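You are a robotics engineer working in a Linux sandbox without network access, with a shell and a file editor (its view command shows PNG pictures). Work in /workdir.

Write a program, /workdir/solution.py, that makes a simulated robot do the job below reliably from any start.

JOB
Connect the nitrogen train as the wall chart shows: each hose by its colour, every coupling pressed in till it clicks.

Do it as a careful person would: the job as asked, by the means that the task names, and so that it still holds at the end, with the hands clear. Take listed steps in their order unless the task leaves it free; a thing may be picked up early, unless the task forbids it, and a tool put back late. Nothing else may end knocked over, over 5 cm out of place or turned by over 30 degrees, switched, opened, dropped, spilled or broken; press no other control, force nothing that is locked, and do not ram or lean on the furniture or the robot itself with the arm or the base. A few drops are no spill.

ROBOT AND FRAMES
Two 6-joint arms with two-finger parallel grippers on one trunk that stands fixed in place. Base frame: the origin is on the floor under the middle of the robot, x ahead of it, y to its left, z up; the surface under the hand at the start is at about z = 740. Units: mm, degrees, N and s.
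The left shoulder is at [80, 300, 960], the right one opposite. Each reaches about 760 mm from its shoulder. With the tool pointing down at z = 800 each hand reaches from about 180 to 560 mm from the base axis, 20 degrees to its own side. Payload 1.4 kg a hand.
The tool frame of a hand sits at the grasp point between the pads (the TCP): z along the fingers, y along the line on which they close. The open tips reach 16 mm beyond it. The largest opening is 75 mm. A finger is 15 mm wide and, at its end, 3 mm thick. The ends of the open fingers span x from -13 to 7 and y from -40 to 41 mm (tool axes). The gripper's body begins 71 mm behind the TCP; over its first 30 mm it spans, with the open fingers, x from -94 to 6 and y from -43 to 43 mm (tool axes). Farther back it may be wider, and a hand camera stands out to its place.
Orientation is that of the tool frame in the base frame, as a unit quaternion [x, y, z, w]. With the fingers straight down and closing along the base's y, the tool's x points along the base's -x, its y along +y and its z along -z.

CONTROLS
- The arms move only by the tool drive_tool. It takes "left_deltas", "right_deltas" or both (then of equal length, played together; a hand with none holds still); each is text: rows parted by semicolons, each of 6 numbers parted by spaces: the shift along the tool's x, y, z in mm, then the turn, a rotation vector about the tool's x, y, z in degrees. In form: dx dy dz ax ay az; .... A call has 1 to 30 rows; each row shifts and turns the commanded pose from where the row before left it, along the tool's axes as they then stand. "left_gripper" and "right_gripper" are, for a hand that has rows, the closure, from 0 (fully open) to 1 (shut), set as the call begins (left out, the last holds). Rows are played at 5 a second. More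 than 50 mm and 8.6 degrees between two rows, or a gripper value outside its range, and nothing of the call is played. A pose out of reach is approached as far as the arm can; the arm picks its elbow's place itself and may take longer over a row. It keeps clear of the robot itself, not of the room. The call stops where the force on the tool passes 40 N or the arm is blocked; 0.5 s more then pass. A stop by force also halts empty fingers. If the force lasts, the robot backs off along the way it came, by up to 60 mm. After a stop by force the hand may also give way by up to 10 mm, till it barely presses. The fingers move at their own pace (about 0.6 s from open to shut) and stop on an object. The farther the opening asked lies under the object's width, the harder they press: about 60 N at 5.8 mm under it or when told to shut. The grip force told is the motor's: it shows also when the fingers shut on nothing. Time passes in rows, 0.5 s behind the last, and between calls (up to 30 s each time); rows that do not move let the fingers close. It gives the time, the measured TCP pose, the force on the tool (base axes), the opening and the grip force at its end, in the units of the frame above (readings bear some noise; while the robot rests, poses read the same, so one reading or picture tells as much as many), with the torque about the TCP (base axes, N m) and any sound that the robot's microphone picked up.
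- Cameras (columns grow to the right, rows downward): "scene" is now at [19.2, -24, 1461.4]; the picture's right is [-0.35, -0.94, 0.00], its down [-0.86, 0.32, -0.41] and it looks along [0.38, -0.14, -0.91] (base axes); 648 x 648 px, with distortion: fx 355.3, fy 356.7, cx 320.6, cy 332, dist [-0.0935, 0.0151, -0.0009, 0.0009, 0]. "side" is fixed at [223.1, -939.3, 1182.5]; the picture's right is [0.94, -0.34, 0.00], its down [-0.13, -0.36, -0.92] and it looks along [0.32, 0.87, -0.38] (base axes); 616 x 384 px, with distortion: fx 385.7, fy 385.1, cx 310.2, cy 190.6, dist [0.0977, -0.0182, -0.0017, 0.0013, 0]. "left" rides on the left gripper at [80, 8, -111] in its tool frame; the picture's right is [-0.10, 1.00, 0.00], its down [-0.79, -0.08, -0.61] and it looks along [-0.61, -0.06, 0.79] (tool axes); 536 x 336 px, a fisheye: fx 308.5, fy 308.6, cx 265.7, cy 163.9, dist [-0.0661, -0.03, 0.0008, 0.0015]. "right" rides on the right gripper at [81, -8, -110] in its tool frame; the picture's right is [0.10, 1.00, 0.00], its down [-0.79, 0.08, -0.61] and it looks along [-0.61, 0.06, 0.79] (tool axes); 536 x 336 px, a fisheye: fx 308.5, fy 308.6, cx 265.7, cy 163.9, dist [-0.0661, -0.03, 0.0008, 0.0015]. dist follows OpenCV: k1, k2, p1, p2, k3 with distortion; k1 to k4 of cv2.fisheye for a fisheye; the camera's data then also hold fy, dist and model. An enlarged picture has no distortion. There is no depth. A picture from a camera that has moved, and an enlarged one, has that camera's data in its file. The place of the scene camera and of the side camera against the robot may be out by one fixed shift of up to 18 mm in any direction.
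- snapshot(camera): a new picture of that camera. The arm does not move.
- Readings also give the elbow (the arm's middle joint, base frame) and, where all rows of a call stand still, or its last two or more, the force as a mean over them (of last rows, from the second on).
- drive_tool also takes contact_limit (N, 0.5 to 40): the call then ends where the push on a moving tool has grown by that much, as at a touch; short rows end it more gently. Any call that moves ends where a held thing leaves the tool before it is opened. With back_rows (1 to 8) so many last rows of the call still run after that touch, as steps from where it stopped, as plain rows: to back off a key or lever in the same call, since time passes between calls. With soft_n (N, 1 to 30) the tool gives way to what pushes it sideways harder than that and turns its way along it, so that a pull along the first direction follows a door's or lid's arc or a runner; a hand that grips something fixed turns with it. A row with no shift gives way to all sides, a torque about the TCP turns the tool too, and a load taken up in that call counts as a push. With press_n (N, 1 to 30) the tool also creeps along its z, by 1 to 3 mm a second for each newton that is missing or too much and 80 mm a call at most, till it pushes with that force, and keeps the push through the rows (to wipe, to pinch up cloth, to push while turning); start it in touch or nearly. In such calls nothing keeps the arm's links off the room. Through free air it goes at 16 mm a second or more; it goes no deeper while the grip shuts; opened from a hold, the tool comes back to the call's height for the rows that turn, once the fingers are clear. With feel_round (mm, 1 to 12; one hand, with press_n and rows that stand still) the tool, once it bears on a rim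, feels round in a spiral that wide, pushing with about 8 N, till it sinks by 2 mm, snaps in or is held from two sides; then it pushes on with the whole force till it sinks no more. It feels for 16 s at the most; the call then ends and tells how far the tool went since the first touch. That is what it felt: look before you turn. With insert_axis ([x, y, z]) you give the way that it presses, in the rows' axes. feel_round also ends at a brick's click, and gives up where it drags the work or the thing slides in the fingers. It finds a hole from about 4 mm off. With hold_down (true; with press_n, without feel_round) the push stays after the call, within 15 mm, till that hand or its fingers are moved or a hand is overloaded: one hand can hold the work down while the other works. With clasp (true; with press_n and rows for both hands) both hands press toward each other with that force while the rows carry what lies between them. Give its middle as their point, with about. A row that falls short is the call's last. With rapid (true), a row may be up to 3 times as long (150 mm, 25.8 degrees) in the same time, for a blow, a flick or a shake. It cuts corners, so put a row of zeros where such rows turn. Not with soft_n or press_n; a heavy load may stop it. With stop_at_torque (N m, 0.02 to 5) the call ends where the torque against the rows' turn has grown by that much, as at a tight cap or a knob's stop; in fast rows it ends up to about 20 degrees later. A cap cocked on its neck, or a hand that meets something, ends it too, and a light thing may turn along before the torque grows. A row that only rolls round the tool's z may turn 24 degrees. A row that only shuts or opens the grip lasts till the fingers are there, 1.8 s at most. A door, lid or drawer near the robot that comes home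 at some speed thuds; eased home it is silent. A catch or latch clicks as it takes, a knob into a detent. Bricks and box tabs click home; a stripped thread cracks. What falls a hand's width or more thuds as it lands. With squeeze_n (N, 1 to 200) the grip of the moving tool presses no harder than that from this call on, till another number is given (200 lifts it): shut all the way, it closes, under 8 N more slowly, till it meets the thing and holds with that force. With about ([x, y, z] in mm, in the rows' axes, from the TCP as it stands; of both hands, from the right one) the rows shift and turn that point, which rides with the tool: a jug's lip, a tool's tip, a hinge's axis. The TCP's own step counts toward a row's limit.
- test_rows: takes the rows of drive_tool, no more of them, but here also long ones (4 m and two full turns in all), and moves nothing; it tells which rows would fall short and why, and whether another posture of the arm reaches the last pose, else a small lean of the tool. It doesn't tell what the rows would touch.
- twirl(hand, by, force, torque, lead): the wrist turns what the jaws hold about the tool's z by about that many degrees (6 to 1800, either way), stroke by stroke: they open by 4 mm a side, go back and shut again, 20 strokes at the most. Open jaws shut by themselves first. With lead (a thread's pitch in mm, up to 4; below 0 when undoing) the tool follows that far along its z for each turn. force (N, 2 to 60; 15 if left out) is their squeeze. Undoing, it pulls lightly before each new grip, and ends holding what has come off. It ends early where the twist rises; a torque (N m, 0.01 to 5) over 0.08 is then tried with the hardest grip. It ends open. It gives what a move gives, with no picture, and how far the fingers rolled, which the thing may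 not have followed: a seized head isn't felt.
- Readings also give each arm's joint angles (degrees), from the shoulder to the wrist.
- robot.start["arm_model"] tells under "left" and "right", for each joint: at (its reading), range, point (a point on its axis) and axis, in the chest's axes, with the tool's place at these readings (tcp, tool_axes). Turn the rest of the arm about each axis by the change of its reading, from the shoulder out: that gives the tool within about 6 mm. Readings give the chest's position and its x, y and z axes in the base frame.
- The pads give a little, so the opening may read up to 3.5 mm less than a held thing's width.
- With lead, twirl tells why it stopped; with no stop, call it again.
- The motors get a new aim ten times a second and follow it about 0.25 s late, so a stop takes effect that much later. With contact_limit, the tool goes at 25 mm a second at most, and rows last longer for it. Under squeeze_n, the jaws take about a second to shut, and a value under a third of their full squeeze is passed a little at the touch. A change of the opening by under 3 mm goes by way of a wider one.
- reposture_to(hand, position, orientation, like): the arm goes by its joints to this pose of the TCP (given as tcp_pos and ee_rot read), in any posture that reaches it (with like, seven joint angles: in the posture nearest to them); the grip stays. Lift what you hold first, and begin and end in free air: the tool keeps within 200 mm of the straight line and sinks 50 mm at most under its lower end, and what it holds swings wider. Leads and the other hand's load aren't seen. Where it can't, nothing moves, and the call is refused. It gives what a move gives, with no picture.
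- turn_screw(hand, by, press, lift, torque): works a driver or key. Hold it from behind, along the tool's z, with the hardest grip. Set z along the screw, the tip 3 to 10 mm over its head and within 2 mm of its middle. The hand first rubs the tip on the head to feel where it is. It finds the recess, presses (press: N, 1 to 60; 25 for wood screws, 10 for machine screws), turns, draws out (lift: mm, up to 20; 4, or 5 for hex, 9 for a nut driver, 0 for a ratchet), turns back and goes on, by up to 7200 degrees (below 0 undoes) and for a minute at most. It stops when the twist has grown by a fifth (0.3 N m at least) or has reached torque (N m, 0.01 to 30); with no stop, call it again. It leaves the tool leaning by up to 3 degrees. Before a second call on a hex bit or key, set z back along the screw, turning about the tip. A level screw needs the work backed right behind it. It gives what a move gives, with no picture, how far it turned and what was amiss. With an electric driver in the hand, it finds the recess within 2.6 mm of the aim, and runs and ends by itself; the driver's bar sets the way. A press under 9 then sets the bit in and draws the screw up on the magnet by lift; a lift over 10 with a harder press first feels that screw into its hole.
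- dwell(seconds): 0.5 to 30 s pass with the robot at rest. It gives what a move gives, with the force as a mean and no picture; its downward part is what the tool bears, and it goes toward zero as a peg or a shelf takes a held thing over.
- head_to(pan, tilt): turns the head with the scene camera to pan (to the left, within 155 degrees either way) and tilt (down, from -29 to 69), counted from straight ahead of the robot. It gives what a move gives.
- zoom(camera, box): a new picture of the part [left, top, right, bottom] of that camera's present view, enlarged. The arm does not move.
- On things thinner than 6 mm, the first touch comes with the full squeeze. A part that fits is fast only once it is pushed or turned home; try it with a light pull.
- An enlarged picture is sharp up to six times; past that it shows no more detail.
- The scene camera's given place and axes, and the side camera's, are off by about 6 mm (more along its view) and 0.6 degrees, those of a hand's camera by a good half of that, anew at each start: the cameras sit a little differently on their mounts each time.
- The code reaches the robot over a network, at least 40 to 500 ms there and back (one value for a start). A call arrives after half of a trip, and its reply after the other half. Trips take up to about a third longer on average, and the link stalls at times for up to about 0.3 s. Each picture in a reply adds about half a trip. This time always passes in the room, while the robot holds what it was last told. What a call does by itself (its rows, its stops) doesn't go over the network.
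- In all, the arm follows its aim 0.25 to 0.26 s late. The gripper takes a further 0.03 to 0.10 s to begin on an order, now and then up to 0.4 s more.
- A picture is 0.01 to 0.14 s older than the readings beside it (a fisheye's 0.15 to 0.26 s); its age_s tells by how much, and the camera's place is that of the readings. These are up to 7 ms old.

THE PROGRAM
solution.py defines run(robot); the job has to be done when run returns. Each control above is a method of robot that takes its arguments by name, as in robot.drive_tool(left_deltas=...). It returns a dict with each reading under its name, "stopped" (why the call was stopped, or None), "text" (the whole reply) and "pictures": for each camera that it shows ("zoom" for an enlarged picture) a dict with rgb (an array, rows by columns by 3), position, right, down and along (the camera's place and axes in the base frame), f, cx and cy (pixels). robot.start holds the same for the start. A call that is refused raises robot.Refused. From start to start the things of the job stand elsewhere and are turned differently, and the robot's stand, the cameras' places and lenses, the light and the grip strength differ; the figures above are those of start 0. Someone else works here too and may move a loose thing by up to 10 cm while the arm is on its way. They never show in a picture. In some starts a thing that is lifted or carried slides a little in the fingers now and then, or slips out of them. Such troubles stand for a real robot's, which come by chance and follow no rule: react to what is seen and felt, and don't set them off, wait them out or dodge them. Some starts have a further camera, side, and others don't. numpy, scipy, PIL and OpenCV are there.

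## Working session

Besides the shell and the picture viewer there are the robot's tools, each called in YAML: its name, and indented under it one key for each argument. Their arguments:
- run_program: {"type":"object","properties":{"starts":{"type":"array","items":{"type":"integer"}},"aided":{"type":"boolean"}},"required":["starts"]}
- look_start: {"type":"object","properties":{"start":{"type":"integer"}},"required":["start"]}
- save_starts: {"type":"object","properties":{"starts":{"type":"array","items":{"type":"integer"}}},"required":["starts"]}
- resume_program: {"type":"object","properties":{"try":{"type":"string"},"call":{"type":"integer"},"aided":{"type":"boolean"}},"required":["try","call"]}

Start 0 reads:
time: 0.0
left_tcp_pos: [306.7, 297.6, 1032.7]
left_ee_rot: [0.005, 1.0, -0.006, 0.004]
left_force: [-0.3, -0.8, 0.5]
left_wrist_torque: [-0.01, -0.02, 0.02]
left_gripper_width: 75.0
left_gripper_force: 0.1
left_joint angles: [0.2, 4.7, 0.0, 87.6, 87.2, 89.3, -0.4]
left_elbow: [101.9, 300.1, 1223.0]
right_tcp_pos: [279.5, -280.5, 1033.8]
right_ee_rot: [-0.001, 1.0, 0.005, 0.009]
right_force: [0.5, -0.3, -0.4]
right_wrist_torque: [-0.01, -0.02, -0.03]
right_gripper_width: 75.0
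right_gripper_force: 0.1
right_joint angles: [3.9, -1.6, 0.0, 93.7, 86.8, 89.4, 3.8]
right_elbow: [71.8, -298.8, 1224.0]
chest position: [0.1, 0.0, 960.1]
chest axes: [[1.0, 0.0, 0.0], [0.0, 1.0, 0.0], [0.0, 0.0, 1.0]]
head pan, tilt: [-20.2, 65.8]
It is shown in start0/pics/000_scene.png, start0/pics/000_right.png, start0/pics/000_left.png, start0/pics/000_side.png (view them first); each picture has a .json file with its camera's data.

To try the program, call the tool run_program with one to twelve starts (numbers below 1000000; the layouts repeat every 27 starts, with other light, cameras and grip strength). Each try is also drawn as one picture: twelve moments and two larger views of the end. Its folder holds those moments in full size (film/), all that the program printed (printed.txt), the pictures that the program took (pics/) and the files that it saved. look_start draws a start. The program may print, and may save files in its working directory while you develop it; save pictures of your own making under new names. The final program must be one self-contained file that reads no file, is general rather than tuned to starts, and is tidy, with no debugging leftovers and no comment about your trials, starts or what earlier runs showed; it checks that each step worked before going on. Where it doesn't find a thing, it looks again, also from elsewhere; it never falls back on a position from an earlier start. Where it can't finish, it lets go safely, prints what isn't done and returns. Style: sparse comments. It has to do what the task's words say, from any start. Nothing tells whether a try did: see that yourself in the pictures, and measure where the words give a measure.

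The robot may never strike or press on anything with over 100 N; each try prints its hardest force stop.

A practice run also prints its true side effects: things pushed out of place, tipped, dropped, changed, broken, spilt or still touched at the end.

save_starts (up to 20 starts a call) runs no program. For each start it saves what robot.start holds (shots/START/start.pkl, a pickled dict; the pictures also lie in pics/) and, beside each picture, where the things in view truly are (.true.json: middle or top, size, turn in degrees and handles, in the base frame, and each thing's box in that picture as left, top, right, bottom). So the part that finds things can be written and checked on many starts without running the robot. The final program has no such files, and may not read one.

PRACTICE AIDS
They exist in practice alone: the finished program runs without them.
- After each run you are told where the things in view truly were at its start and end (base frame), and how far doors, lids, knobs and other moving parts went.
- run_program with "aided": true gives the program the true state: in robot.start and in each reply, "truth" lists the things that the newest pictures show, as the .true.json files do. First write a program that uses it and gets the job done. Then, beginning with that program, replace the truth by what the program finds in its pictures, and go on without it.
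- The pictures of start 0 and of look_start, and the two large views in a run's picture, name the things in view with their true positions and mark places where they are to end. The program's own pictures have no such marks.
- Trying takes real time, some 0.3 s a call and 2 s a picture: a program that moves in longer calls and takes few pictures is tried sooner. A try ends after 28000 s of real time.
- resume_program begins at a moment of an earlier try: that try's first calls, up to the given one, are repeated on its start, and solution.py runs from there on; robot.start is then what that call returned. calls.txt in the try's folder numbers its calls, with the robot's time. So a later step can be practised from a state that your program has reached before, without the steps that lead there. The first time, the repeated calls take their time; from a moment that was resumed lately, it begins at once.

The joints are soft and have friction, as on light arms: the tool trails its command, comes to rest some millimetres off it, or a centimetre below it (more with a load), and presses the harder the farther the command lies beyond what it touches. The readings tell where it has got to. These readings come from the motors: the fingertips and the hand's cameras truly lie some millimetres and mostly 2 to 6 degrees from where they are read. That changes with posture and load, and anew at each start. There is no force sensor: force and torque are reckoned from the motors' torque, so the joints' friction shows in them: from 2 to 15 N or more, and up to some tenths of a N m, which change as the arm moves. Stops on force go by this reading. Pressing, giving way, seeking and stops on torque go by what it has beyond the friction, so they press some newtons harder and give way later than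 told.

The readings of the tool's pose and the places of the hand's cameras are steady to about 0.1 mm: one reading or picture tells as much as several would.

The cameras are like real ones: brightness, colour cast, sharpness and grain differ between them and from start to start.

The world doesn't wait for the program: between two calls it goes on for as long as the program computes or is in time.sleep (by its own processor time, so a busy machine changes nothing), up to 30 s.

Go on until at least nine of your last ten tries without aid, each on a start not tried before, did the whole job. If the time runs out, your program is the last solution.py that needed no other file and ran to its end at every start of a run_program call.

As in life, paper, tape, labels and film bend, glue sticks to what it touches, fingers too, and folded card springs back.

```bash
cd /workdir; ls -laR . | head -50; nproc; free -g; python3 -c "import cv2, scipy, numpy; print(cv2.__version__, scipy.__version__, numpy.__version__)"; pip list 2>/dev/null
```

```text
.:
total 16
drwxr-xr-x  4 agent agent 4096 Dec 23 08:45 .
drwxr-xr-x 22 root  root  4096 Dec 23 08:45 ..
drwxr-xr-x  2 agent agent 4096 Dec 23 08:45 pics
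drwxr-xr-x  3 agent agent 4096 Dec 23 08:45 start0

./pics:
total 8
drwxr-xr-x 2 agent agent 4096 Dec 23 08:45 .
drwxr-xr-x 4 agent agent 4096 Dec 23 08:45 ..

./start0:
total 12
drwxr-xr-x 3 agent agent 4096 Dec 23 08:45 .
drwxr-xr-x 4 agent agent 4096 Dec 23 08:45 ..
drwxr-xr-x 2 agent agent 4096 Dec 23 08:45 pics

./start0/pics:
total 1296
drwxr-xr-x 2 agent agent   4096 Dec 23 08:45 .
drwxr-xr-x 3 agent agent   4096 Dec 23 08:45 ..
-rw-r--r-- 1 agent agent    271 Jan  1  1970 000_left.json
-rw-r--r-- 1 agent agent 229662 Jan  1  1970 000_left.png
-rw-r--r-- 1 agent agent    271 Jan  1  1970 000_right.json
-rw-r--r-- 1 agent agent 263493 Jan  1  1970 000_right.png
-rw-r--r-- 1 agent agent    275 Jan  1  1970 000_scene.json
-rw-r--r-- 1 agent agent 479111 Jan  1  1970 000_scene.png
-rw-r--r-- 1 agent agent    276 Jan  1  1970 000_side.json
-rw-r--r-- 1 agent agent 322909 Jan  1  1970 000_side.png
2
               total        used        free      shared  buff/cache   available
Mem:               3           0           3           0           0           3
Swap:              0           0           0
4.12.0 1.16.1 2.3.5
```

View /workdir/start0/pics/000_scene.png

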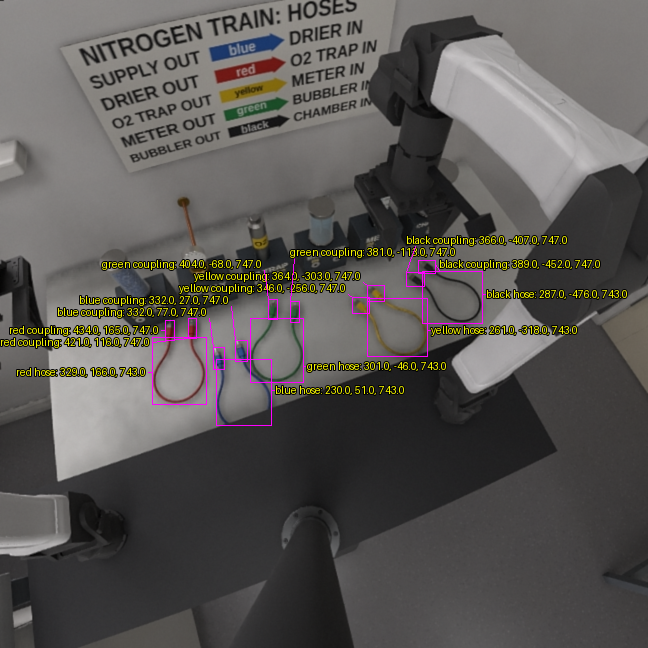

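View /workdir/start0/pics/000_right.png

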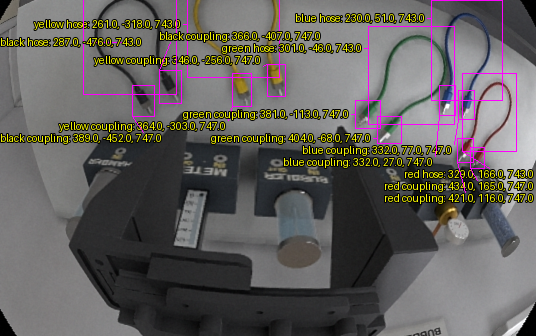

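View /workdir/start0/pics/000_left.png

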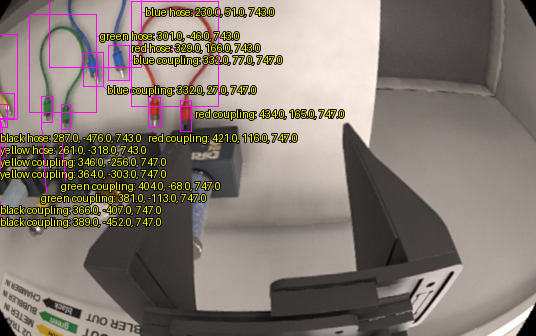

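View /workdir/start0/pics/000_side.png

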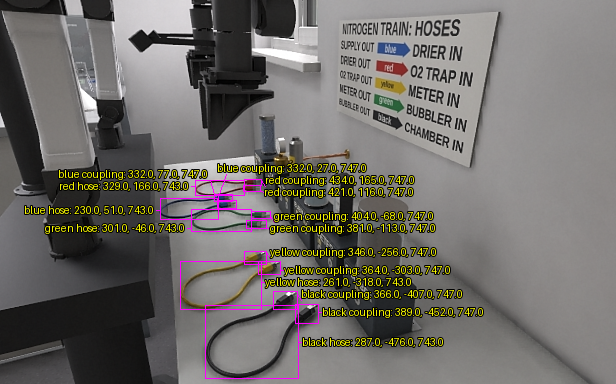

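save_starts:
  starts: [0,1,2,3,4,5,6,7,8,9,10,11,12,13,14,15,16,17,18,19]

```text
shots/0: start.pkl, pics/000_scene.true.json, pics/000_right.true.json, pics/000_left.true.json, pics/000_side.true.json
shots/1: start.pkl, pics/000_scene.true.json, pics/000_right.true.json, pics/000_left.true.json, pics/000_side.true.json
shots/2: start.pkl, pics/000_scene.true.json, pics/000_right.true.json, pics/000_left.true.json, pics/000_side.true.json
shots/3: start.pkl, pics/000_scene.true.json, pics/000_right.true.json, pics/000_left.true.json, pics/000_side.true.json
shots/4: start.pkl, pics/000_scene.true.json, pics/000_right.true.json, pics/000_left.true.json, pics/000_side.true.json
shots/5: start.pkl, pics/000_scene.true.json, pics/000_right.true.json, pics/000_left.true.json, pics/000_side.true.json
shots/6: start.pkl, pics/000_scene.true.json, pics/000_right.true.json, pics/000_left.true.json, pics/000_side.true.json
shots/7: start.pkl, pics/000_scene.true.json, pics/000_right.true.json, pics/000_left.true.json, pics/000_side.true.json
shots/8: start.pkl, pics/000_scene.true.json, pics/000_right.true.json, pics/000_left.true.json, pics/000_side.true.json
shots/9: start.pkl, pics/000_scene.true.json, pics/000_right.true.json, pics/000_left.true.json, pics/000_side.true.json
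shots/10: start.pkl, pics/000_scene.true.json, pics/000_right.true.json, pics/000_left.true.json, pics/000_side.true.json
shots/11: start.pkl, pics/000_scene.true.json, pics/000_right.true.json, pics/000_left.true.json, pics/000_side.true.json
shots/12: start.pkl, pics/000_scene.true.json, pics/000_right.true.json, pics/000_left.true.json, pics/000_side.true.json
shots/13: start.pkl, pics/000_scene.true.json, pics/000_right.true.json, pics/000_left.true.json, pics/000_side.true.json
shots/14: start.pkl, pics/000_scene.true.json, pics/000_right.true.json, pics/000_left.true.json, pics/000_side.true.json
shots/15: start.pkl, pics/000_scene.true.json, pics/000_right.true.json, pics/000_left.true.json, pics/000_side.true.json
shots/16: start.pkl, pics/000_scene.true.json, pics/000_right.true.json, pics/000_left.true.json, pics/000_side.true.json
shots/17: start.pkl, pics/000_scene.true.json, pics/000_right.true.json, pics/000_left.true.json, pics/000_side.true.json
shots/18: start.pkl, pics/000_scene.true.json, pics/000_right.true.json, pics/000_left.true.json, pics/000_side.true.json
shots/19: start.pkl, pics/000_scene.true.json, pics/000_right.true.json, pics/000_left.true.json, pics/000_side.true.json
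```

```bash
cd /workdir; cat start0/pics/*.json; echo; ls shots shots/0 shots/0/pics
```

```text
{"position": [225.1, 307.8, 1142.8], "right": [0.1075, 0.9942, -0.0114], "down": [0.7808, -0.0773, 0.62], "along": [0.6156, -0.0756, -0.7845], "f": 308.5, "cx": 265.7, "cy": 163.9, "fy": 308.6, "dist": [-0.0661, -0.03, 0.0008, 0.0015], "model": "fisheye", "age_s": 0.178}{"position": [196.2, -289.6, 1142.7], "right": [-0.1005, 0.9948, 0.0093], "down": [0.7756, 0.0726, 0.627], "along": [0.6231, 0.0703, -0.7789], "f": 308.5, "cx": 265.7, "cy": 163.9, "fy": 308.6, "dist": [-0.0661, -0.03, 0.0008, 0.0015], "model": "fisheye", "age_s": 0.226}{"position": [19.2, -24.0, 1461.4], "right": [-0.3458, -0.9383, 0.0], "down": [-0.8559, 0.3154, -0.4099], "along": [0.3846, -0.1417, -0.9122], "f": 355.3, "cx": 320.6, "cy": 332.0, "fy": 356.7, "dist": [-0.0935, 0.0151, -0.0009, 0.0009, 0], "model": "radial", "age_s": 0.048}{"position": [223.1, -939.3, 1182.5], "right": [0.9388, -0.3445, 0.0], "down": [-0.1315, -0.3585, -0.9242], "along": [0.3183, 0.8677, -0.3819], "f": 385.7, "cx": 310.2, "cy": 190.6, "fy": 385.1, "dist": [0.0977, -0.0182, -0.0017, 0.0013, 0], "model": "radial", "age_s": 0.057}
shots:
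0
1
10
11
12
13
14
15
16
17
18
19
2
3
4
5
6
7
8
9

shots/0:
pics
start.pkl

shots/0/pics:
000_left.json
000_left.png
000_left.true.json
000_right.json
000_right.png
000_right.true.json
000_scene.json
000_scene.png
000_scene.true.json
000_side.json
000_side.png
000_side.true.json
```

save_starts:
  starts: [20,21,22,23,24,25,26]

```text
shots/20: start.pkl, pics/000_scene.true.json, pics/000_right.true.json, pics/000_left.true.json, pics/000_side.true.json
shots/21: start.pkl, pics/000_scene.true.json, pics/000_right.true.json, pics/000_left.true.json, pics/000_side.true.json
shots/22: start.pkl, pics/000_scene.true.json, pics/000_right.true.json, pics/000_left.true.json, pics/000_side.true.json
shots/23: start.pkl, pics/000_scene.true.json, pics/000_right.true.json, pics/000_left.true.json, pics/000_side.true.json
shots/24: start.pkl, pics/000_scene.true.json, pics/000_right.true.json, pics/000_left.true.json, pics/000_side.true.json
shots/25: start.pkl, pics/000_scene.true.json, pics/000_right.true.json, pics/000_left.true.json, pics/000_side.true.json
shots/26: start.pkl, pics/000_scene.true.json, pics/000_right.true.json, pics/000_left.true.json, pics/000_side.true.json
```

```bash
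cd /workdir; cat shots/0/pics/000_scene.true.json; echo; python3 -c "
import pickle
d=pickle.load(open('shots/0/start.pkl','rb'))
for k,v in d.items():
    if k=='pictures':
        for c,p in v.items(): print(c,{a:(b if a!='rgb' else b.shape) for a,b in p.items()})
    else: print(k,repr(v))
"
```

```text
{"time_s": 0.0, "things": [{"name": "blue hose", "centre": [230.0, 51.0, 743.0], "corners": [[308.0, 77.0, 747.0], [185.0, 90.0, 743.0], [186.0, 12.0, 743.0], [309.0, 27.0, 747.0]], "top_z": 747.0, "box": [216, 359, 271, 425]}, {"name": "blue coupling", "centre": [332.0, 77.0, 747.0], "size": [17.0, 15.0, 49.0], "yaw": -90.0, "tilt": 91, "foot_top_z": [740.0, 755.0], "box": [213, 347, 224, 369]}, {"name": "blue coupling", "centre": [332.0, 27.0, 747.0], "size": [17.0, 15.0, 49.0], "yaw": -89.0, "tilt": 91, "foot_top_z": [740.0, 755.0], "box": [235, 340, 247, 361]}, {"name": "red hose", "centre": [329.0, 166.0, 743.0], "corners": [[295.0, 215.0, 743.0], [276.0, 140.0, 743.0], [398.0, 122.0, 747.0], [411.0, 171.0, 747.0]], "top_z": 747.0, "box": [152, 337, 206, 404]}, {"name": "red coupling", "centre": [434.0, 165.0, 747.0], "size": [17.0, 15.0, 49.0], "yaw": -105.0, "tilt": 91, "foot_top_z": [740.0, 755.0], "box": [165, 320, 174, 340]}, {"name": "red coupling", "centre": [421.0, 116.0, 747.0], "size": [17.0, 15.0, 49.0], "yaw": -105.0, "tilt": 91, "foot_top_z": [740.0, 755.0], "box": [188, 318, 196, 338]}, {"name": "yellow hose", "centre": [261.0, -318.0, 743.0], "corners": [[324.0, -265.0, 747.0], [205.0, -299.0, 743.0], [234.0, -371.0, 743.0], [343.0, -312.0, 747.0]], "top_z": 747.0, "box": [367, 298, 427, 356]}, {"name": "yellow coupling", "centre": [346.0, -256.0, 747.0], "size": [17.0, 15.0, 49.0], "yaw": -68.0, "tilt": 91, "foot_top_z": [740.0, 755.0], "box": [352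, 297, 369, 313]}, {"name": "yellow coupling", "centre": [364.0, -303.0, 747.0], "size": [17.0, 15.0, 49.0], "yaw": -68.0, "tilt": 91, "foot_top_z": [740.0, 755.0], "box": [367, 285, 384, 301]}, {"name": "green hose", "centre": [301.0, -46.0, 743.0], "corners": [[278.0, 9.0, 743.0], [244.0, -60.0, 743.0], [360.0, -103.0, 747.0], [383.0, -58.0, 747.0]], "top_z": 747.0, "box": [250, 318, 303, 382]}, {"name": "green coupling", "centre": [404.0, -68.0, 747.0], "size": [17.0, 15.0, 49.0], "yaw": -116.0, "tilt": 91, "foot_top_z": [740.0, 755.0], "box": [268, 299, 277, 319]}, {"name": "green coupling", "centre": [381.0, -113.0, 747.0], "size": [17.0, 15.0, 49.0], "yaw": -116.0, "tilt": 91, "foot_top_z": [740.0, 755.0], "box": [290, 301, 299, 322]}, {"name": "black hose", "centre": [287.0, -476.0, 743.0], "corners": [[345.0, -418.0, 747.0], [229.0, -463.0, 743.0], [265.0, -531.0, 743.0], [368.0, -462.0, 747.0]], "top_z": 747.0, "box": [422, 271, 482, 323]}, {"name": "black coupling", "centre": [366.0, -407.0, 747.0], "size": [17.0, 15.0, 49.0], "yaw": -63.0, "tilt": 91, "foot_top_z": [740.0, 755.0], "box": [406, 272, 424, 286]}, {"name": "black coupling", "centre": [389.0, -452.0, 747.0], "size": [17.0, 15.0, 49.0], "yaw": -62.0, "tilt": 91, "foot_top_z": [740.0, 755.0], "box": [418, 260, 435, 273]}]}
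stopped None
text 'time: 0.0\nleft_tcp_pos: [306.7, 297.6, 1032.7]\nleft_ee_rot: [0.005, 1.0, -0.006, 0.004]\nleft_force: [-0.3, -0.8, 0.5]\nleft_wrist_torque: [-0.01, -0.02, 0.02]\nleft_gripper_width: 75.0\nleft_gripper_force: 0.1\nleft_joint angles: [0.2, 4.7, 0.0, 87.6, 87.2, 89.3, -0.4]\nleft_elbow: [101.9, 300.1, 1223.0]\nright_tcp_pos: [279.5, -280.5, 1033.8]\nright_ee_rot: [-0.001, 1.0, 0.005, 0.009]\nright_force: [0.5, -0.3, -0.4]\nright_wrist_torque: [-0.01, -0.02, -0.03]\nright_gripper_width: 75.0\nright_gripper_force: 0.1\nright_joint angles: [3.9, -1.6, 0.0, 93.7, 86.8, 89.4, 3.8]\nright_elbow: [71.8, -298.8, 1224.0]\nchest position: [0.1, 0.0, 960.1]\nchest axes: [[1.0, 0.0, 0.0], [0.0, 1.0, 0.0], [0.0, 0.0, 1.0]]\nhead pan, tilt: [-20.2, 65.8]'
time 0.0
left_tcp_pos [306.7, 297.6, 1032.7]
left_ee_rot [0.005, 1.0, -0.006, 0.004]
left_force [-0.3, -0.8, 0.5]
left_wrist_torque [-0.01, -0.02, 0.02]
left_gripper_width 75.0
left_gripper_force 0.1
left_joint angles [0.2, 4.7, 0.0, 87.6, 87.2, 89.3, -0.4]
left_elbow [101.9, 300.1, 1223.0]
right_tcp_pos [279.5, -280.5, 1033.8]
right_ee_rot [-0.001, 1.0, 0.005, 0.009]
right_force [0.5, -0.3, -0.4]
right_wrist_torque [-0.01, -0.02, -0.03]
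right_gripper_width 75.0
right_gripper_force 0.1
right_joint angles [3.9, -1.6, 0.0, 93.7, 86.8, 89.4, 3.8]
right_elbow [71.8, -298.8, 1224.0]
chest position [0.1, 0.0, 960.1]
chest axes [[1.0, 0.0, 0.0], [0.0, 1.0, 0.0], [0.0, 0.0, 1.0]]
head pan, tilt [-20.2, 65.8]
scene {'position': array([  19.2,  -24. , 1461.4]), 'right': array([-0.3458, -0.9383,  0.    ]), 'down': array([-0.8559,  0.3154, -0.4099]), 'along': array([ 0.3846, -0.1417, -0.9122]), 'f': 355.3, 'cx': 320.6, 'cy': 332.0, 'fy': 356.7, 'dist': array([-0.0935,  0.0151, -0.0009,  0.0009,  0.    ]), 'model': 'radial', 'age_s': 0.048, 'rgb': (648, 648, 3)}
right {'position': array([ 196.2, -289.6, 1142.7]), 'right': array([-0.1005,  0.9948,  0.0093]), 'down': array([0.7756, 0.0726, 0.627 ]), 'along': array([ 0.6231,  0.0703, -0.7789]), 'f': 308.5, 'cx': 265.7, 'cy': 163.9, 'fy': 308.6, 'dist': array([-0.0661, -0.03  ,  0.0008,  0.0015]), 'model': 'fisheye', 'age_s': 0.226, 'rgb': (336, 536, 3)}
left {'position': array([ 225.1,  307.8, 1142.8]), 'right': array([ 0.1075,  0.9942, -0.0114]), 'down': array([ 0.7808, -0.0773,  0.62  ]), 'along': array([ 0.6156, -0.0756, -0.7845]), 'f': 308.5, 'cx': 265.7, 'cy': 163.9, 'fy': 308.6, 'dist': array([-0.0661, -0.03  ,  0.0008,  0.0015]), 'model': 'fisheye', 'age_s': 0.178, 'rgb': (336, 536, 3)}
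side {'position': array([ 223.1, -939.3, 1182.5]), 'right': array([ 0.9388, -0.3445,  0.    ]), 'down': array([-0.1315, -0.3585, -0.9242]), 'along': array([ 0.3183,  0.8677, -0.3819]), 'f': 385.7, 'cx': 310.2, 'cy': 190.6, 'fy': 385.1, 'dist': array([ 0.0977, -0.0182, -0.0017,  0.0013,  0.    ]), 'model': 'radial', 'age_s': 0.057, 'rgb': (384, 616, 3)}
arm_model {'left': {'at': [0.18, 4.69, 0.0, 87.57, 87.24, 89.31, -0.43], 'range': [[-148.0, 173.0], [-88.0, 118.0], [0.0, 0.0], [2.0, 175.0], [-88.0, 88.0], [2.0, 178.0], [-118.0, 118.0]], 'point': [[60.0, 300.0, -40.9], [80.0, 299.9, 0.0], [80.0, 299.9, 0.0], [101.6, 299.8, 263.1], [348.8, 299.1, 313.4], [388.9, 299.0, 239.8], [349.7, 298.7, 204.1]], 'axis': [[0.0, 0.0, -1.0], [0.0032, 1.0, 0.0], [0.0, 0.0, 0.0], [0.0032, 1.0, 0.0], [0.0032, 1.0, 0.0], [1.0, -0.0032, 0.0087], [-0.0087, 0.012, 0.9999]], 'slides': [False, False, False, False, False, False, False], 'tcp': [306.9, 297.5, 72.8], 'tool_axes': [[-0.9999, 0.0107, -0.0088], [0.0108, 0.9999, -0.0119], [0.0087, -0.012, -0.9999]]}, 'right': {'at': [3.92, -1.62, 0.0, 93.74, 86.81, 89.42, 3.78], 'range': [[-148.0, 173.0], [-88.0, 118.0], [0.0, 0.0], [2.0, 175.0], [-88.0, 88.0], [2.0, 178.0], [-118.0, 118.0]], 'point': [[60.0, -300.0, -40.9], [80.0, -298.6, 0.0], [80.0, -298.6, 0.0], [72.5, -299.1, 263.9], [319.0, -282.2, 314.8], [359.8, -279.5, 241.6], [321.0, -281.8, 205.5]], 'axis': [[0.0, 0.0, 1.0], [-0.0683, 0.9977, 0.0], [0.0, 0.0, 0.0], [-0.0683, 0.9977, 0.0], [-0.0683, 0.9977, 0.0], [-0.9975, -0.0683, -0.0188], [0.018, 0.0113, -0.9998]], 'slides': [False, False, False, False, False, False, False], 'tcp': [279.4, -280.4, 73.8], 'tool_axes': [[-0.9998, -0.0024, -0.0181], [-0.0026, 0.9999, 0.0113], [0.018, 0.0113, -0.9998]]}}
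```

View /workdir/shots/0/pics/000_scene.png

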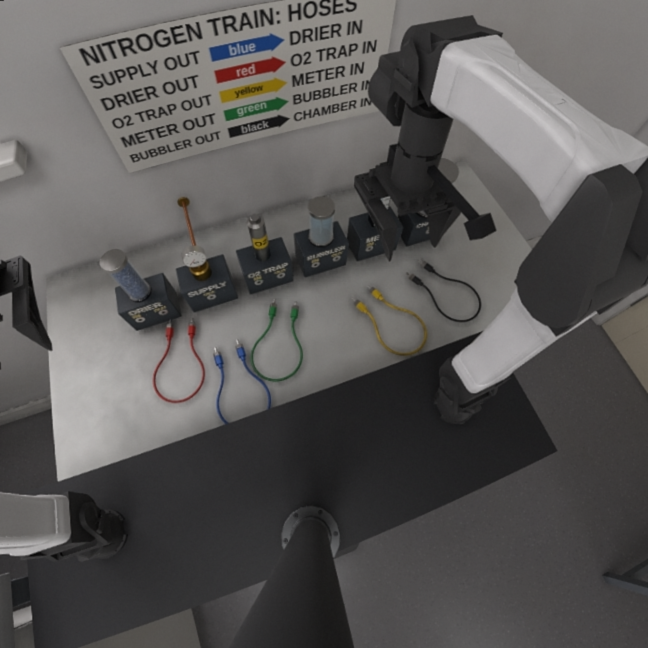

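```bash
cd /workdir; mkdir -p v; python3 -c "
import cv2, numpy as np
for g in range(3):
    ims=[cv2.imread(f'shots/{i}/pics/000_scene.png') for i in range(g*9,g*9+9)]
    print([i.shape for i in ims])
    ims=[cv2.resize(i,(648,648))[0:480] for i in ims]
    cv2.imwrite(f'v/scenes{g}.png',np.vstack([np.hstack(ims[r*3:r*3+3]) for r in range(3)]))
"
```

```text
[(648, 648, 3), (648, 648, 3), (648, 648, 3), (648, 648, 3), (648, 648, 3), (648, 648, 3), (648, 648, 3), (648, 648, 3), (648, 648, 3)]
[(648, 648, 3), (648, 648, 3), (648, 648, 3), (648, 648, 3), (648, 648, 3), (648, 648, 3), (648, 648, 3), (648, 648, 3), (648, 648, 3)]
[(648, 648, 3), (648, 648, 3), (648, 648, 3), (648, 648, 3), (648, 648, 3), (648, 648, 3), (648, 648, 3), (648, 648, 3), (648, 648, 3)]
```

View /workdir/v/scenes0.png

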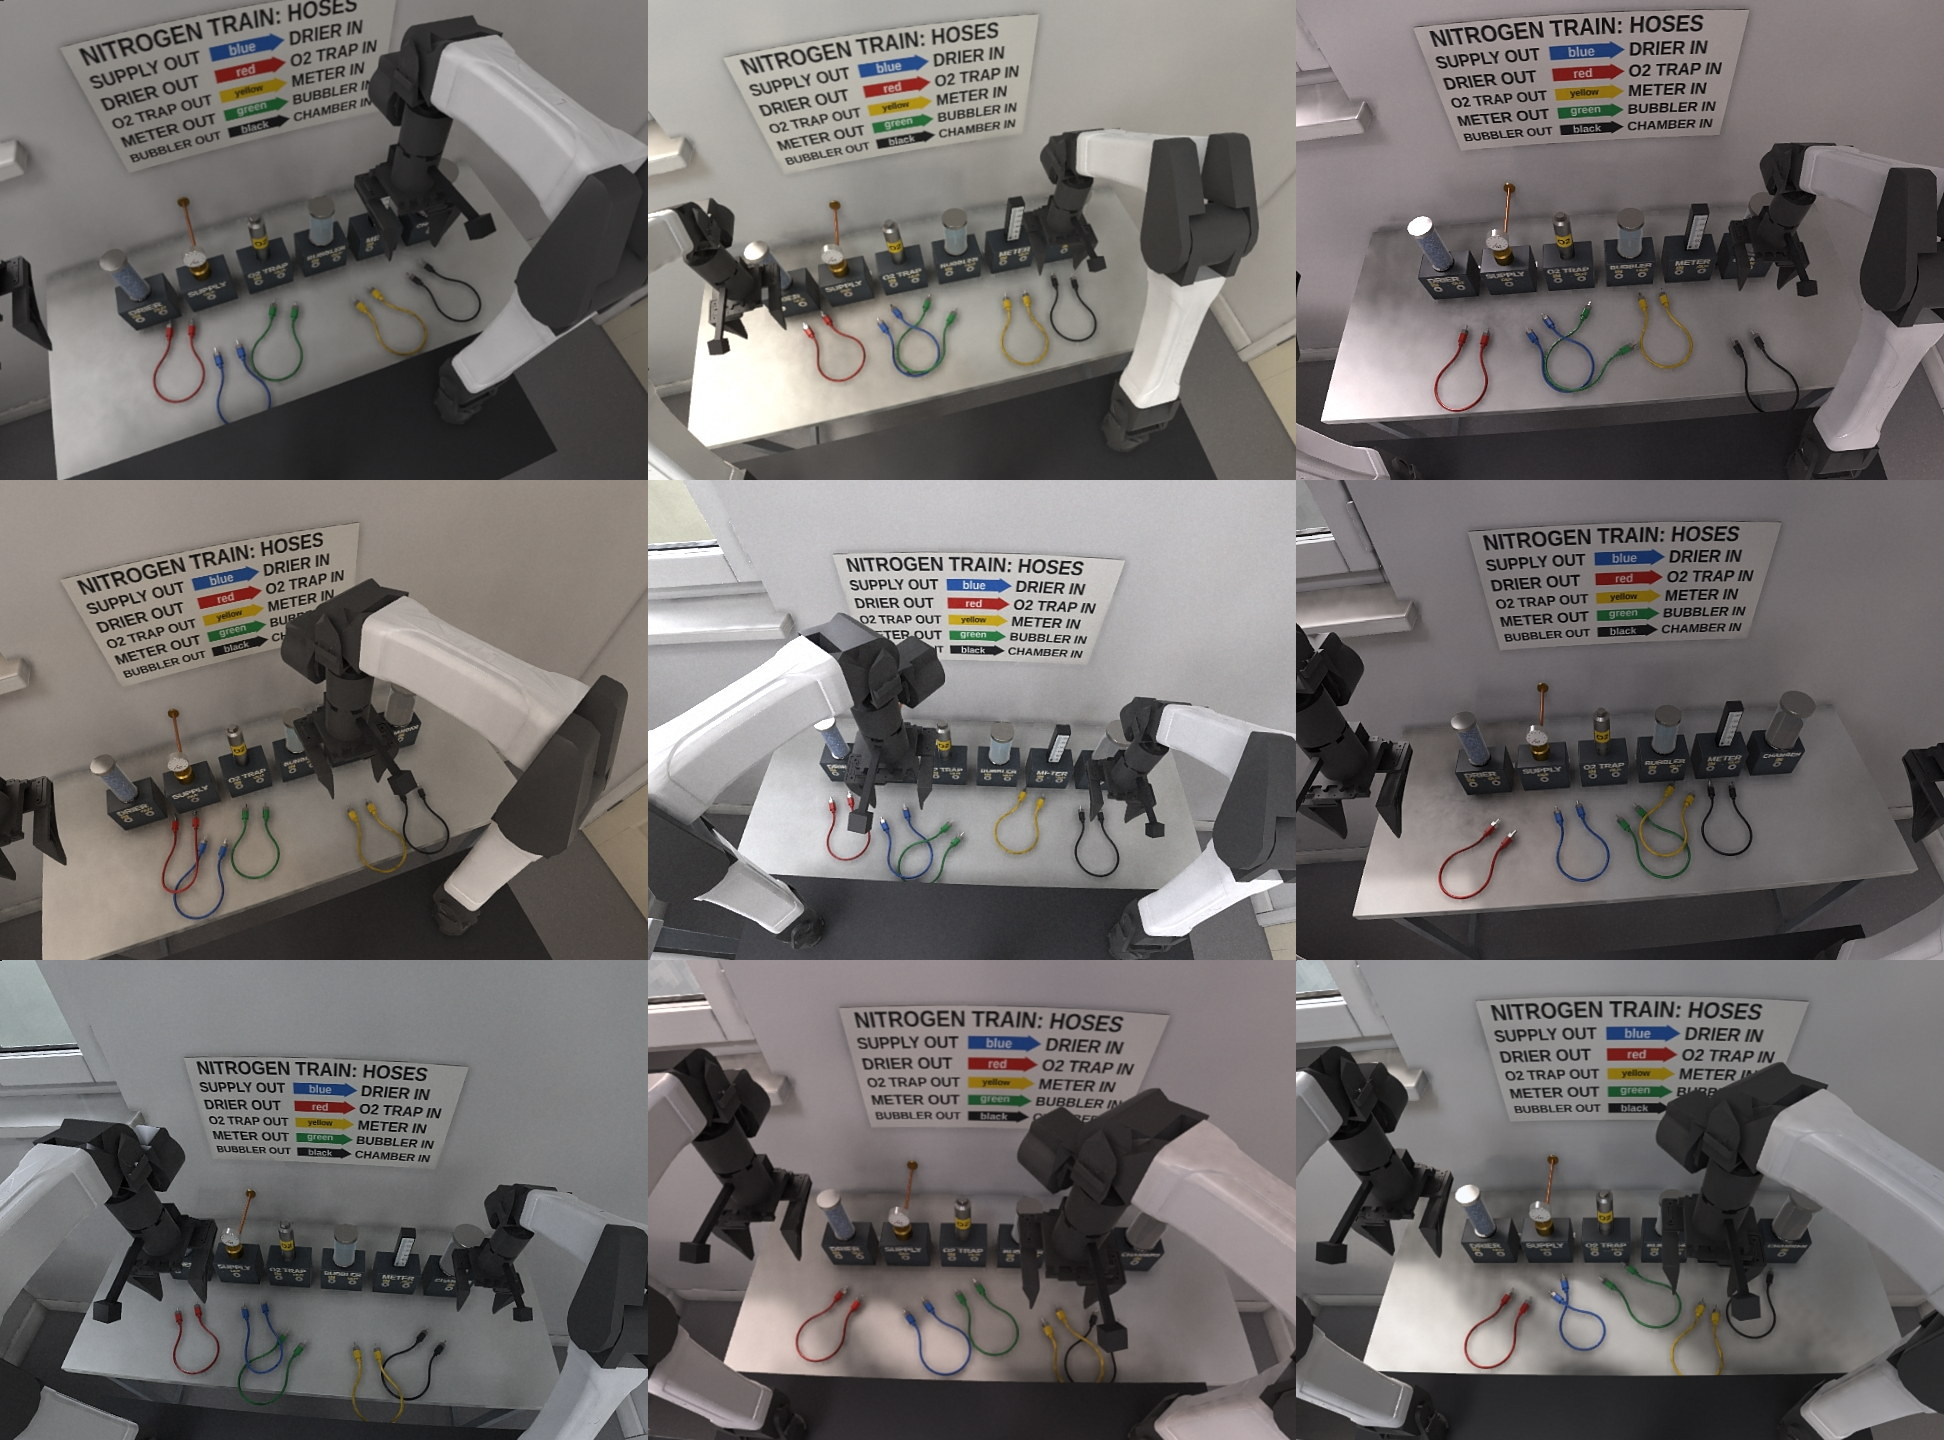

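View /workdir/v/scenes1.png

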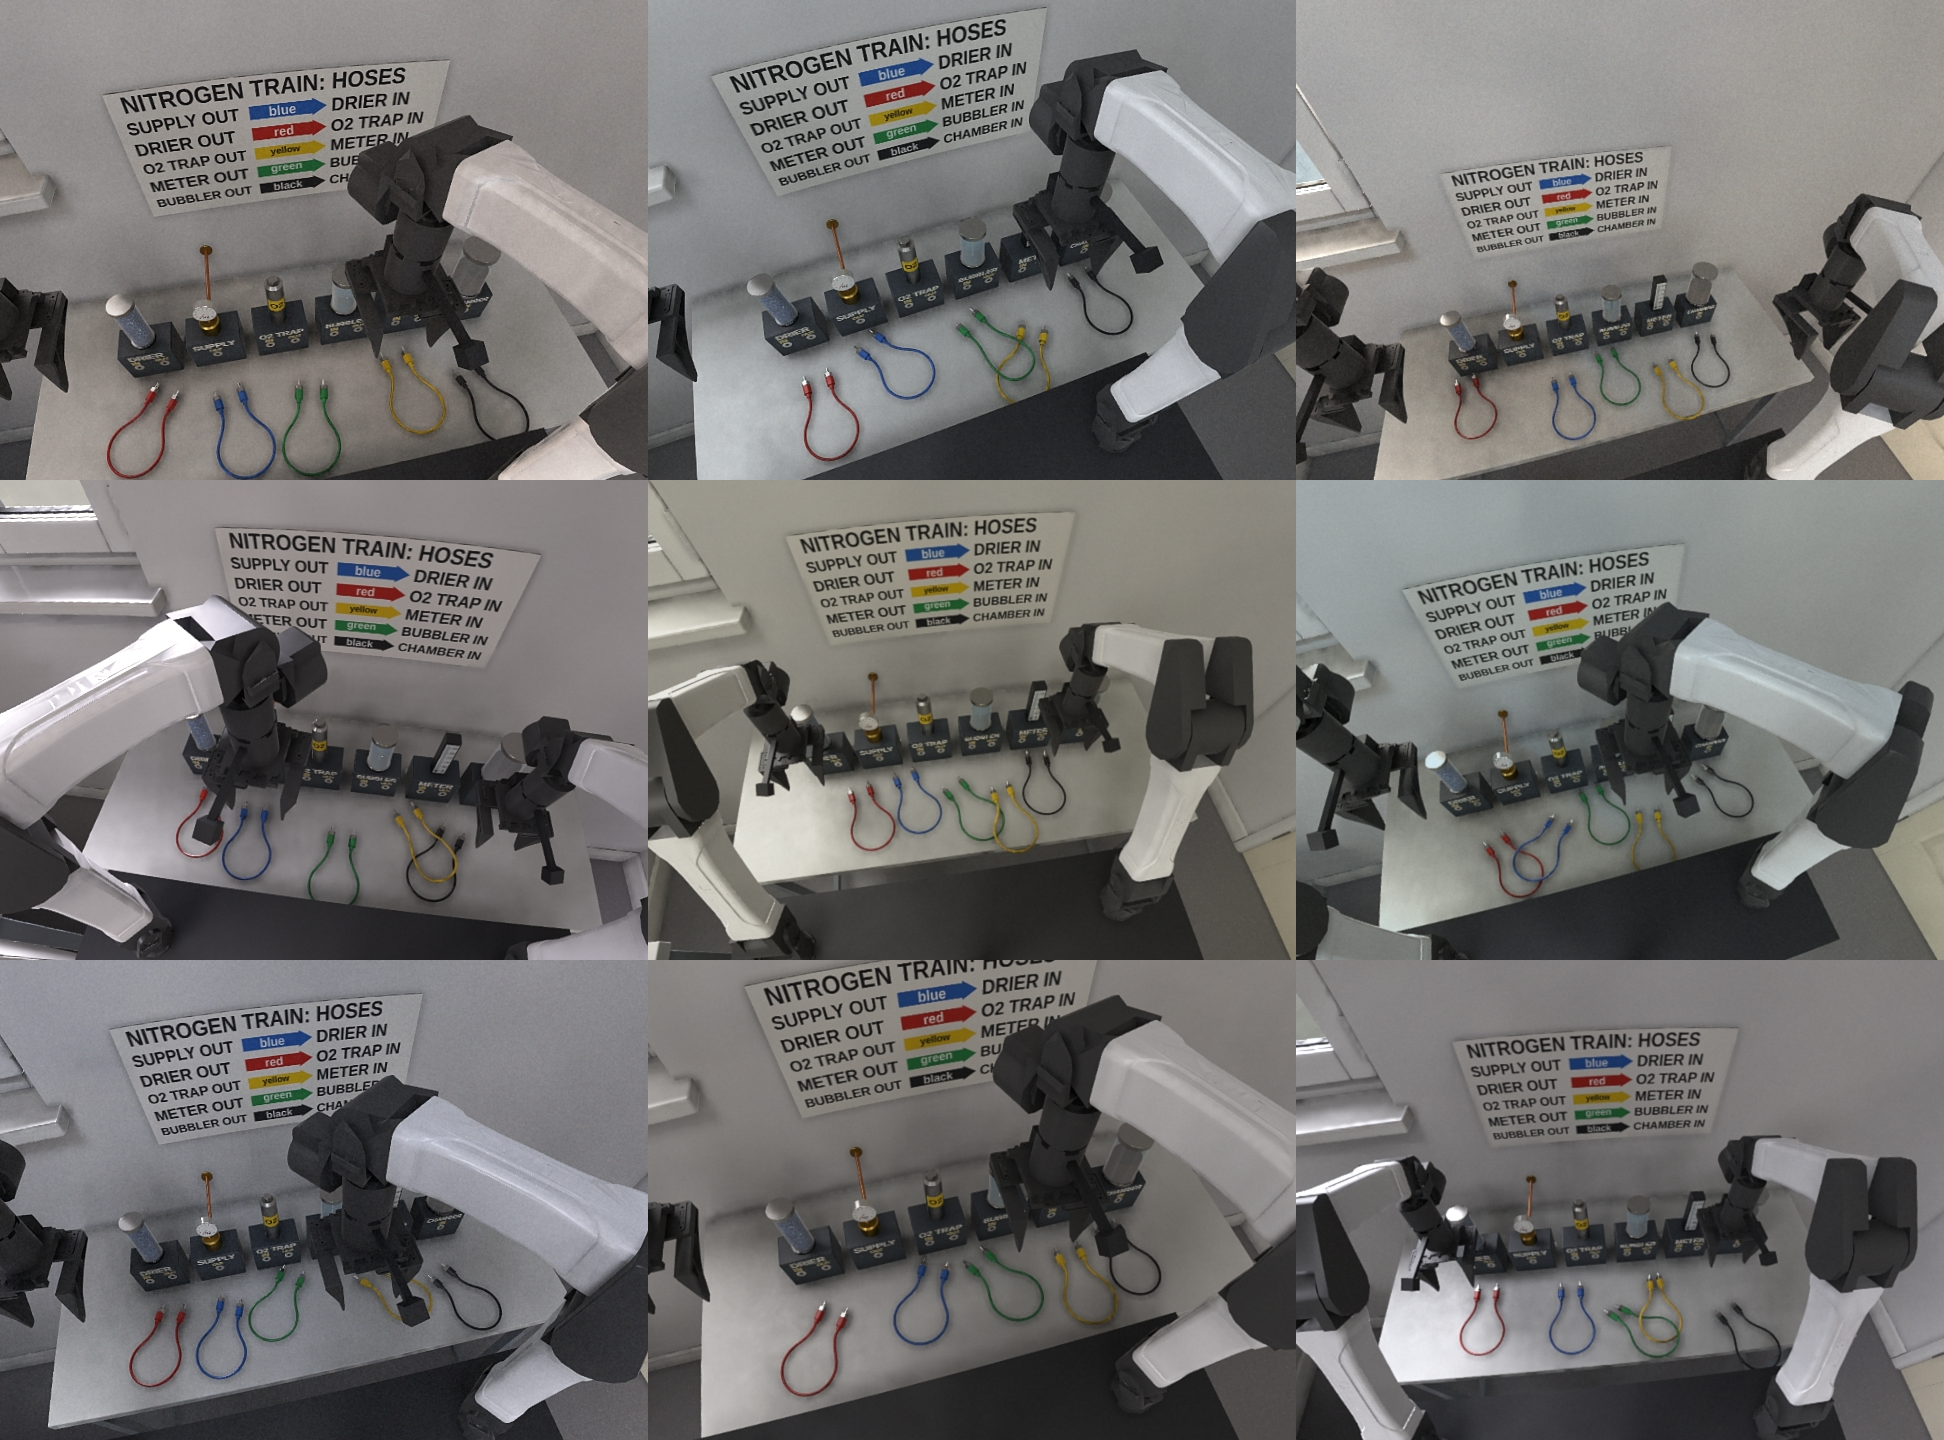

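View /workdir/v/scenes2.png

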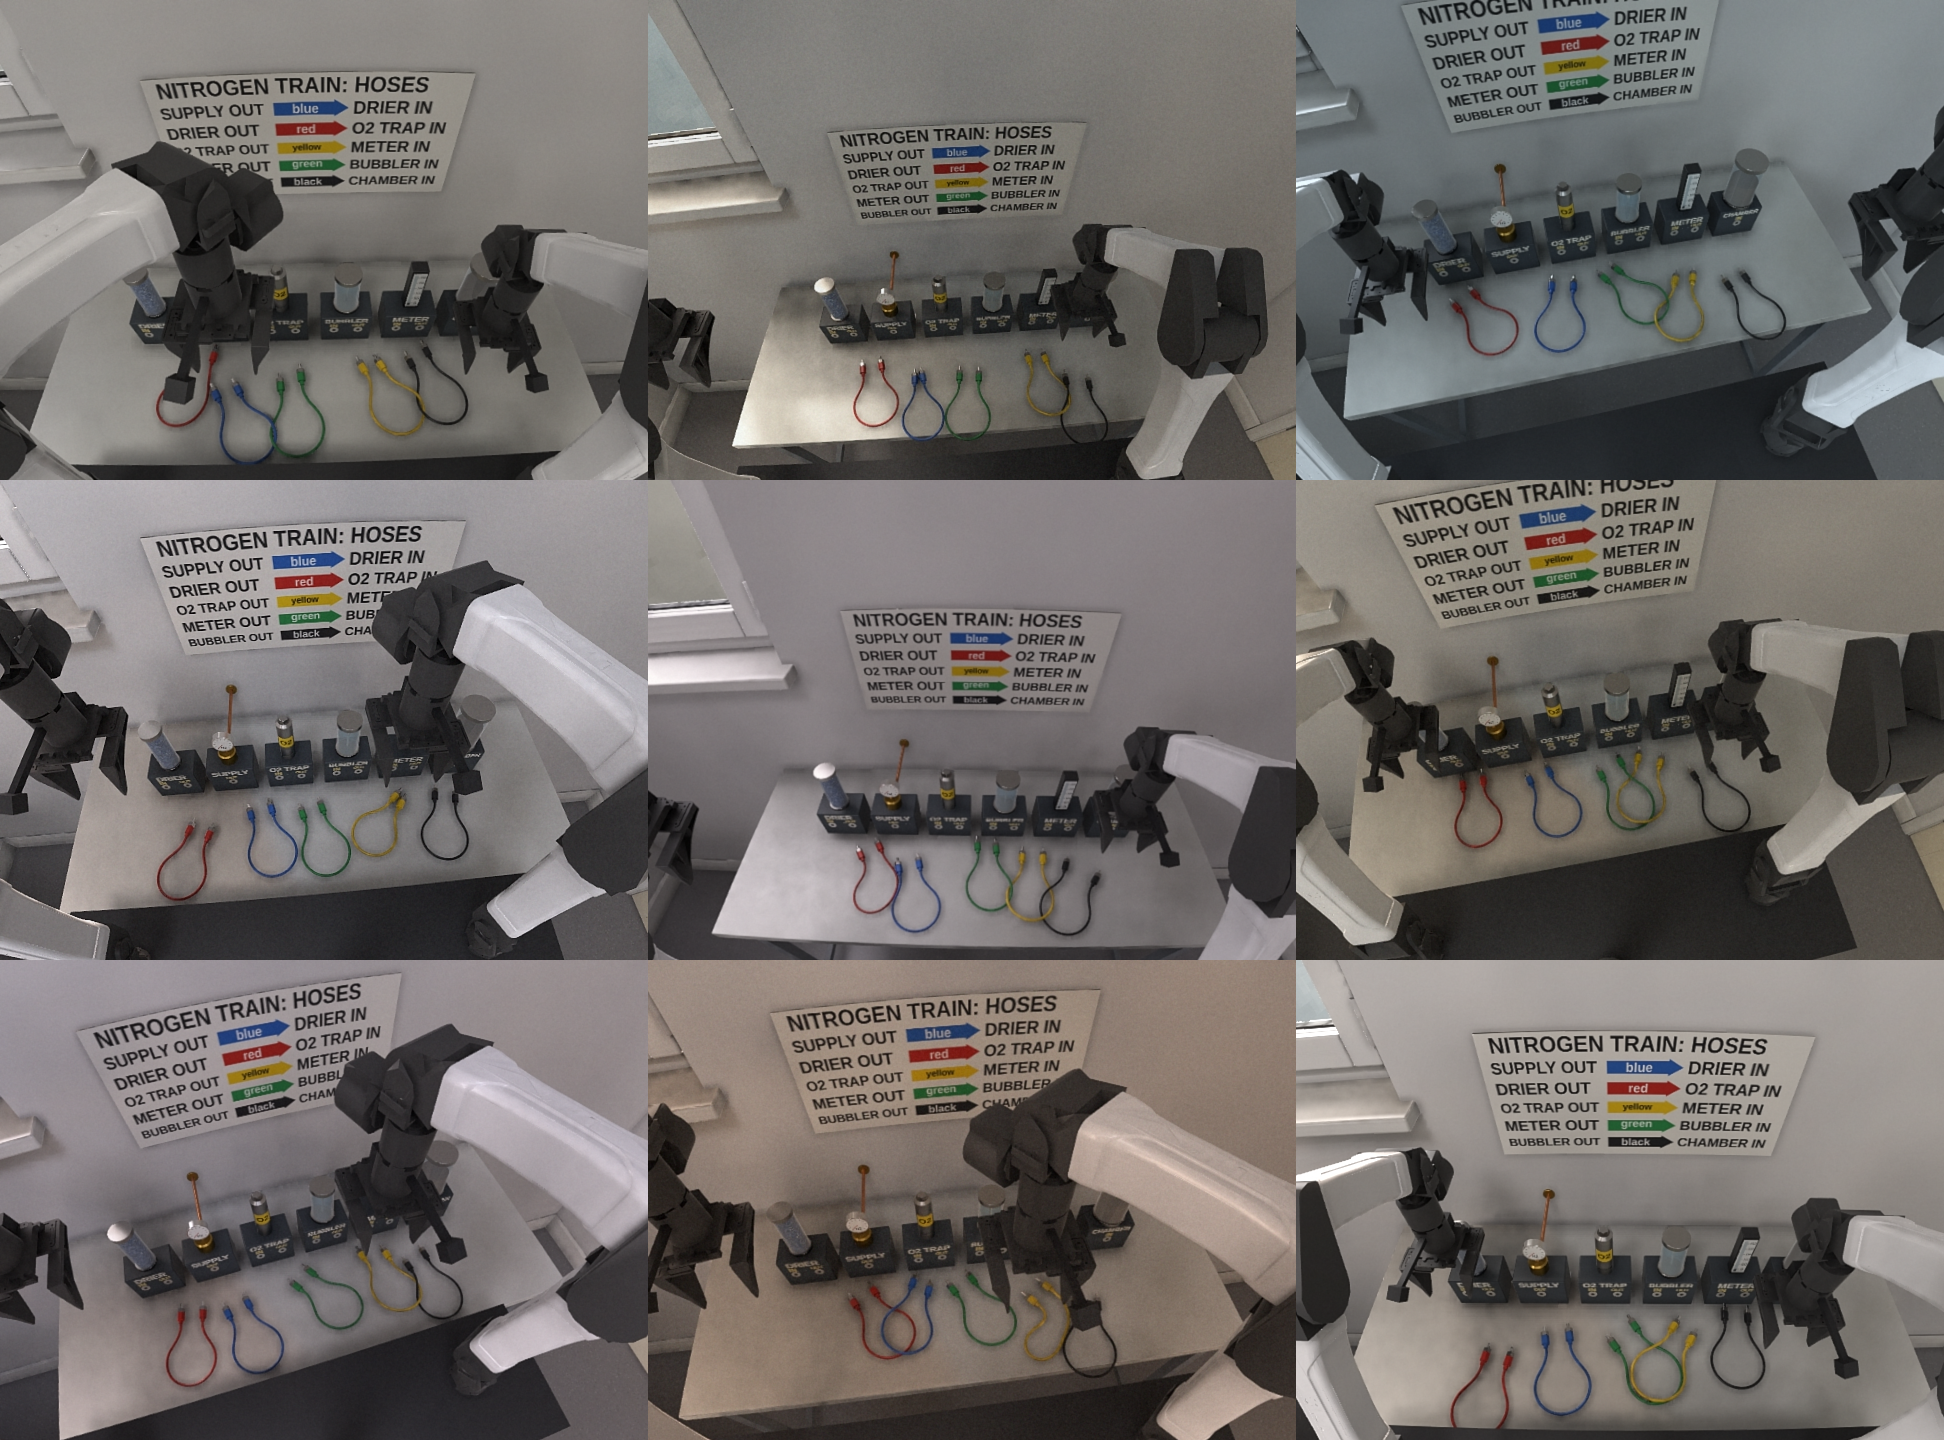

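```bash
cd /workdir; cat > solution.py <<'EOF'
import numpy as np, time, sys, os
def run(robot):
    print(sys.version, os.getcwd())
    import PIL; print(PIL.__version__)
    r = robot.head_to(pan=-10, tilt=55)
    print(r['text'], list(r['pictures']))
    r = robot.snapshot(camera='scene')
    print(r['text'])
    for box in ([130,300,238,408],[230,290,338,398],[130,370,238,478]):
        r = robot.zoom(camera='scene', box=box)
        print(r['text'], {k:(v if k!='rgb' else v.shape) for k,v in r['pictures']['zoom'].items()})
    r = robot.zoom(camera='right', box=[250,130,340,220])
    print(r['text'], {k:(v if k!='rgb' else v.shape) for k,v in r['pictures']['zoom'].items()})
    r = robot.zoom(camera='right', box=[210,50,300,110])
    print(r['text'], {k:(v if k!='rgb' else v.shape) for k,v in r['pictures']['zoom'].items()})
    r = robot.drive_tool(right_deltas='0 0 20 0 0 0; 0 0 20 0 0 0; 0 0 20 0 0 0')
    print(r['text'], list(r['pictures']), list(r))
    print(robot.test_rows(right_deltas='0 0 200 0 0 0; 0 0 0 0 -30 0; 0 0 0 0 -30 0; 0 0 0 0 -30 0'))
EOF
```

```text
(no output)
```

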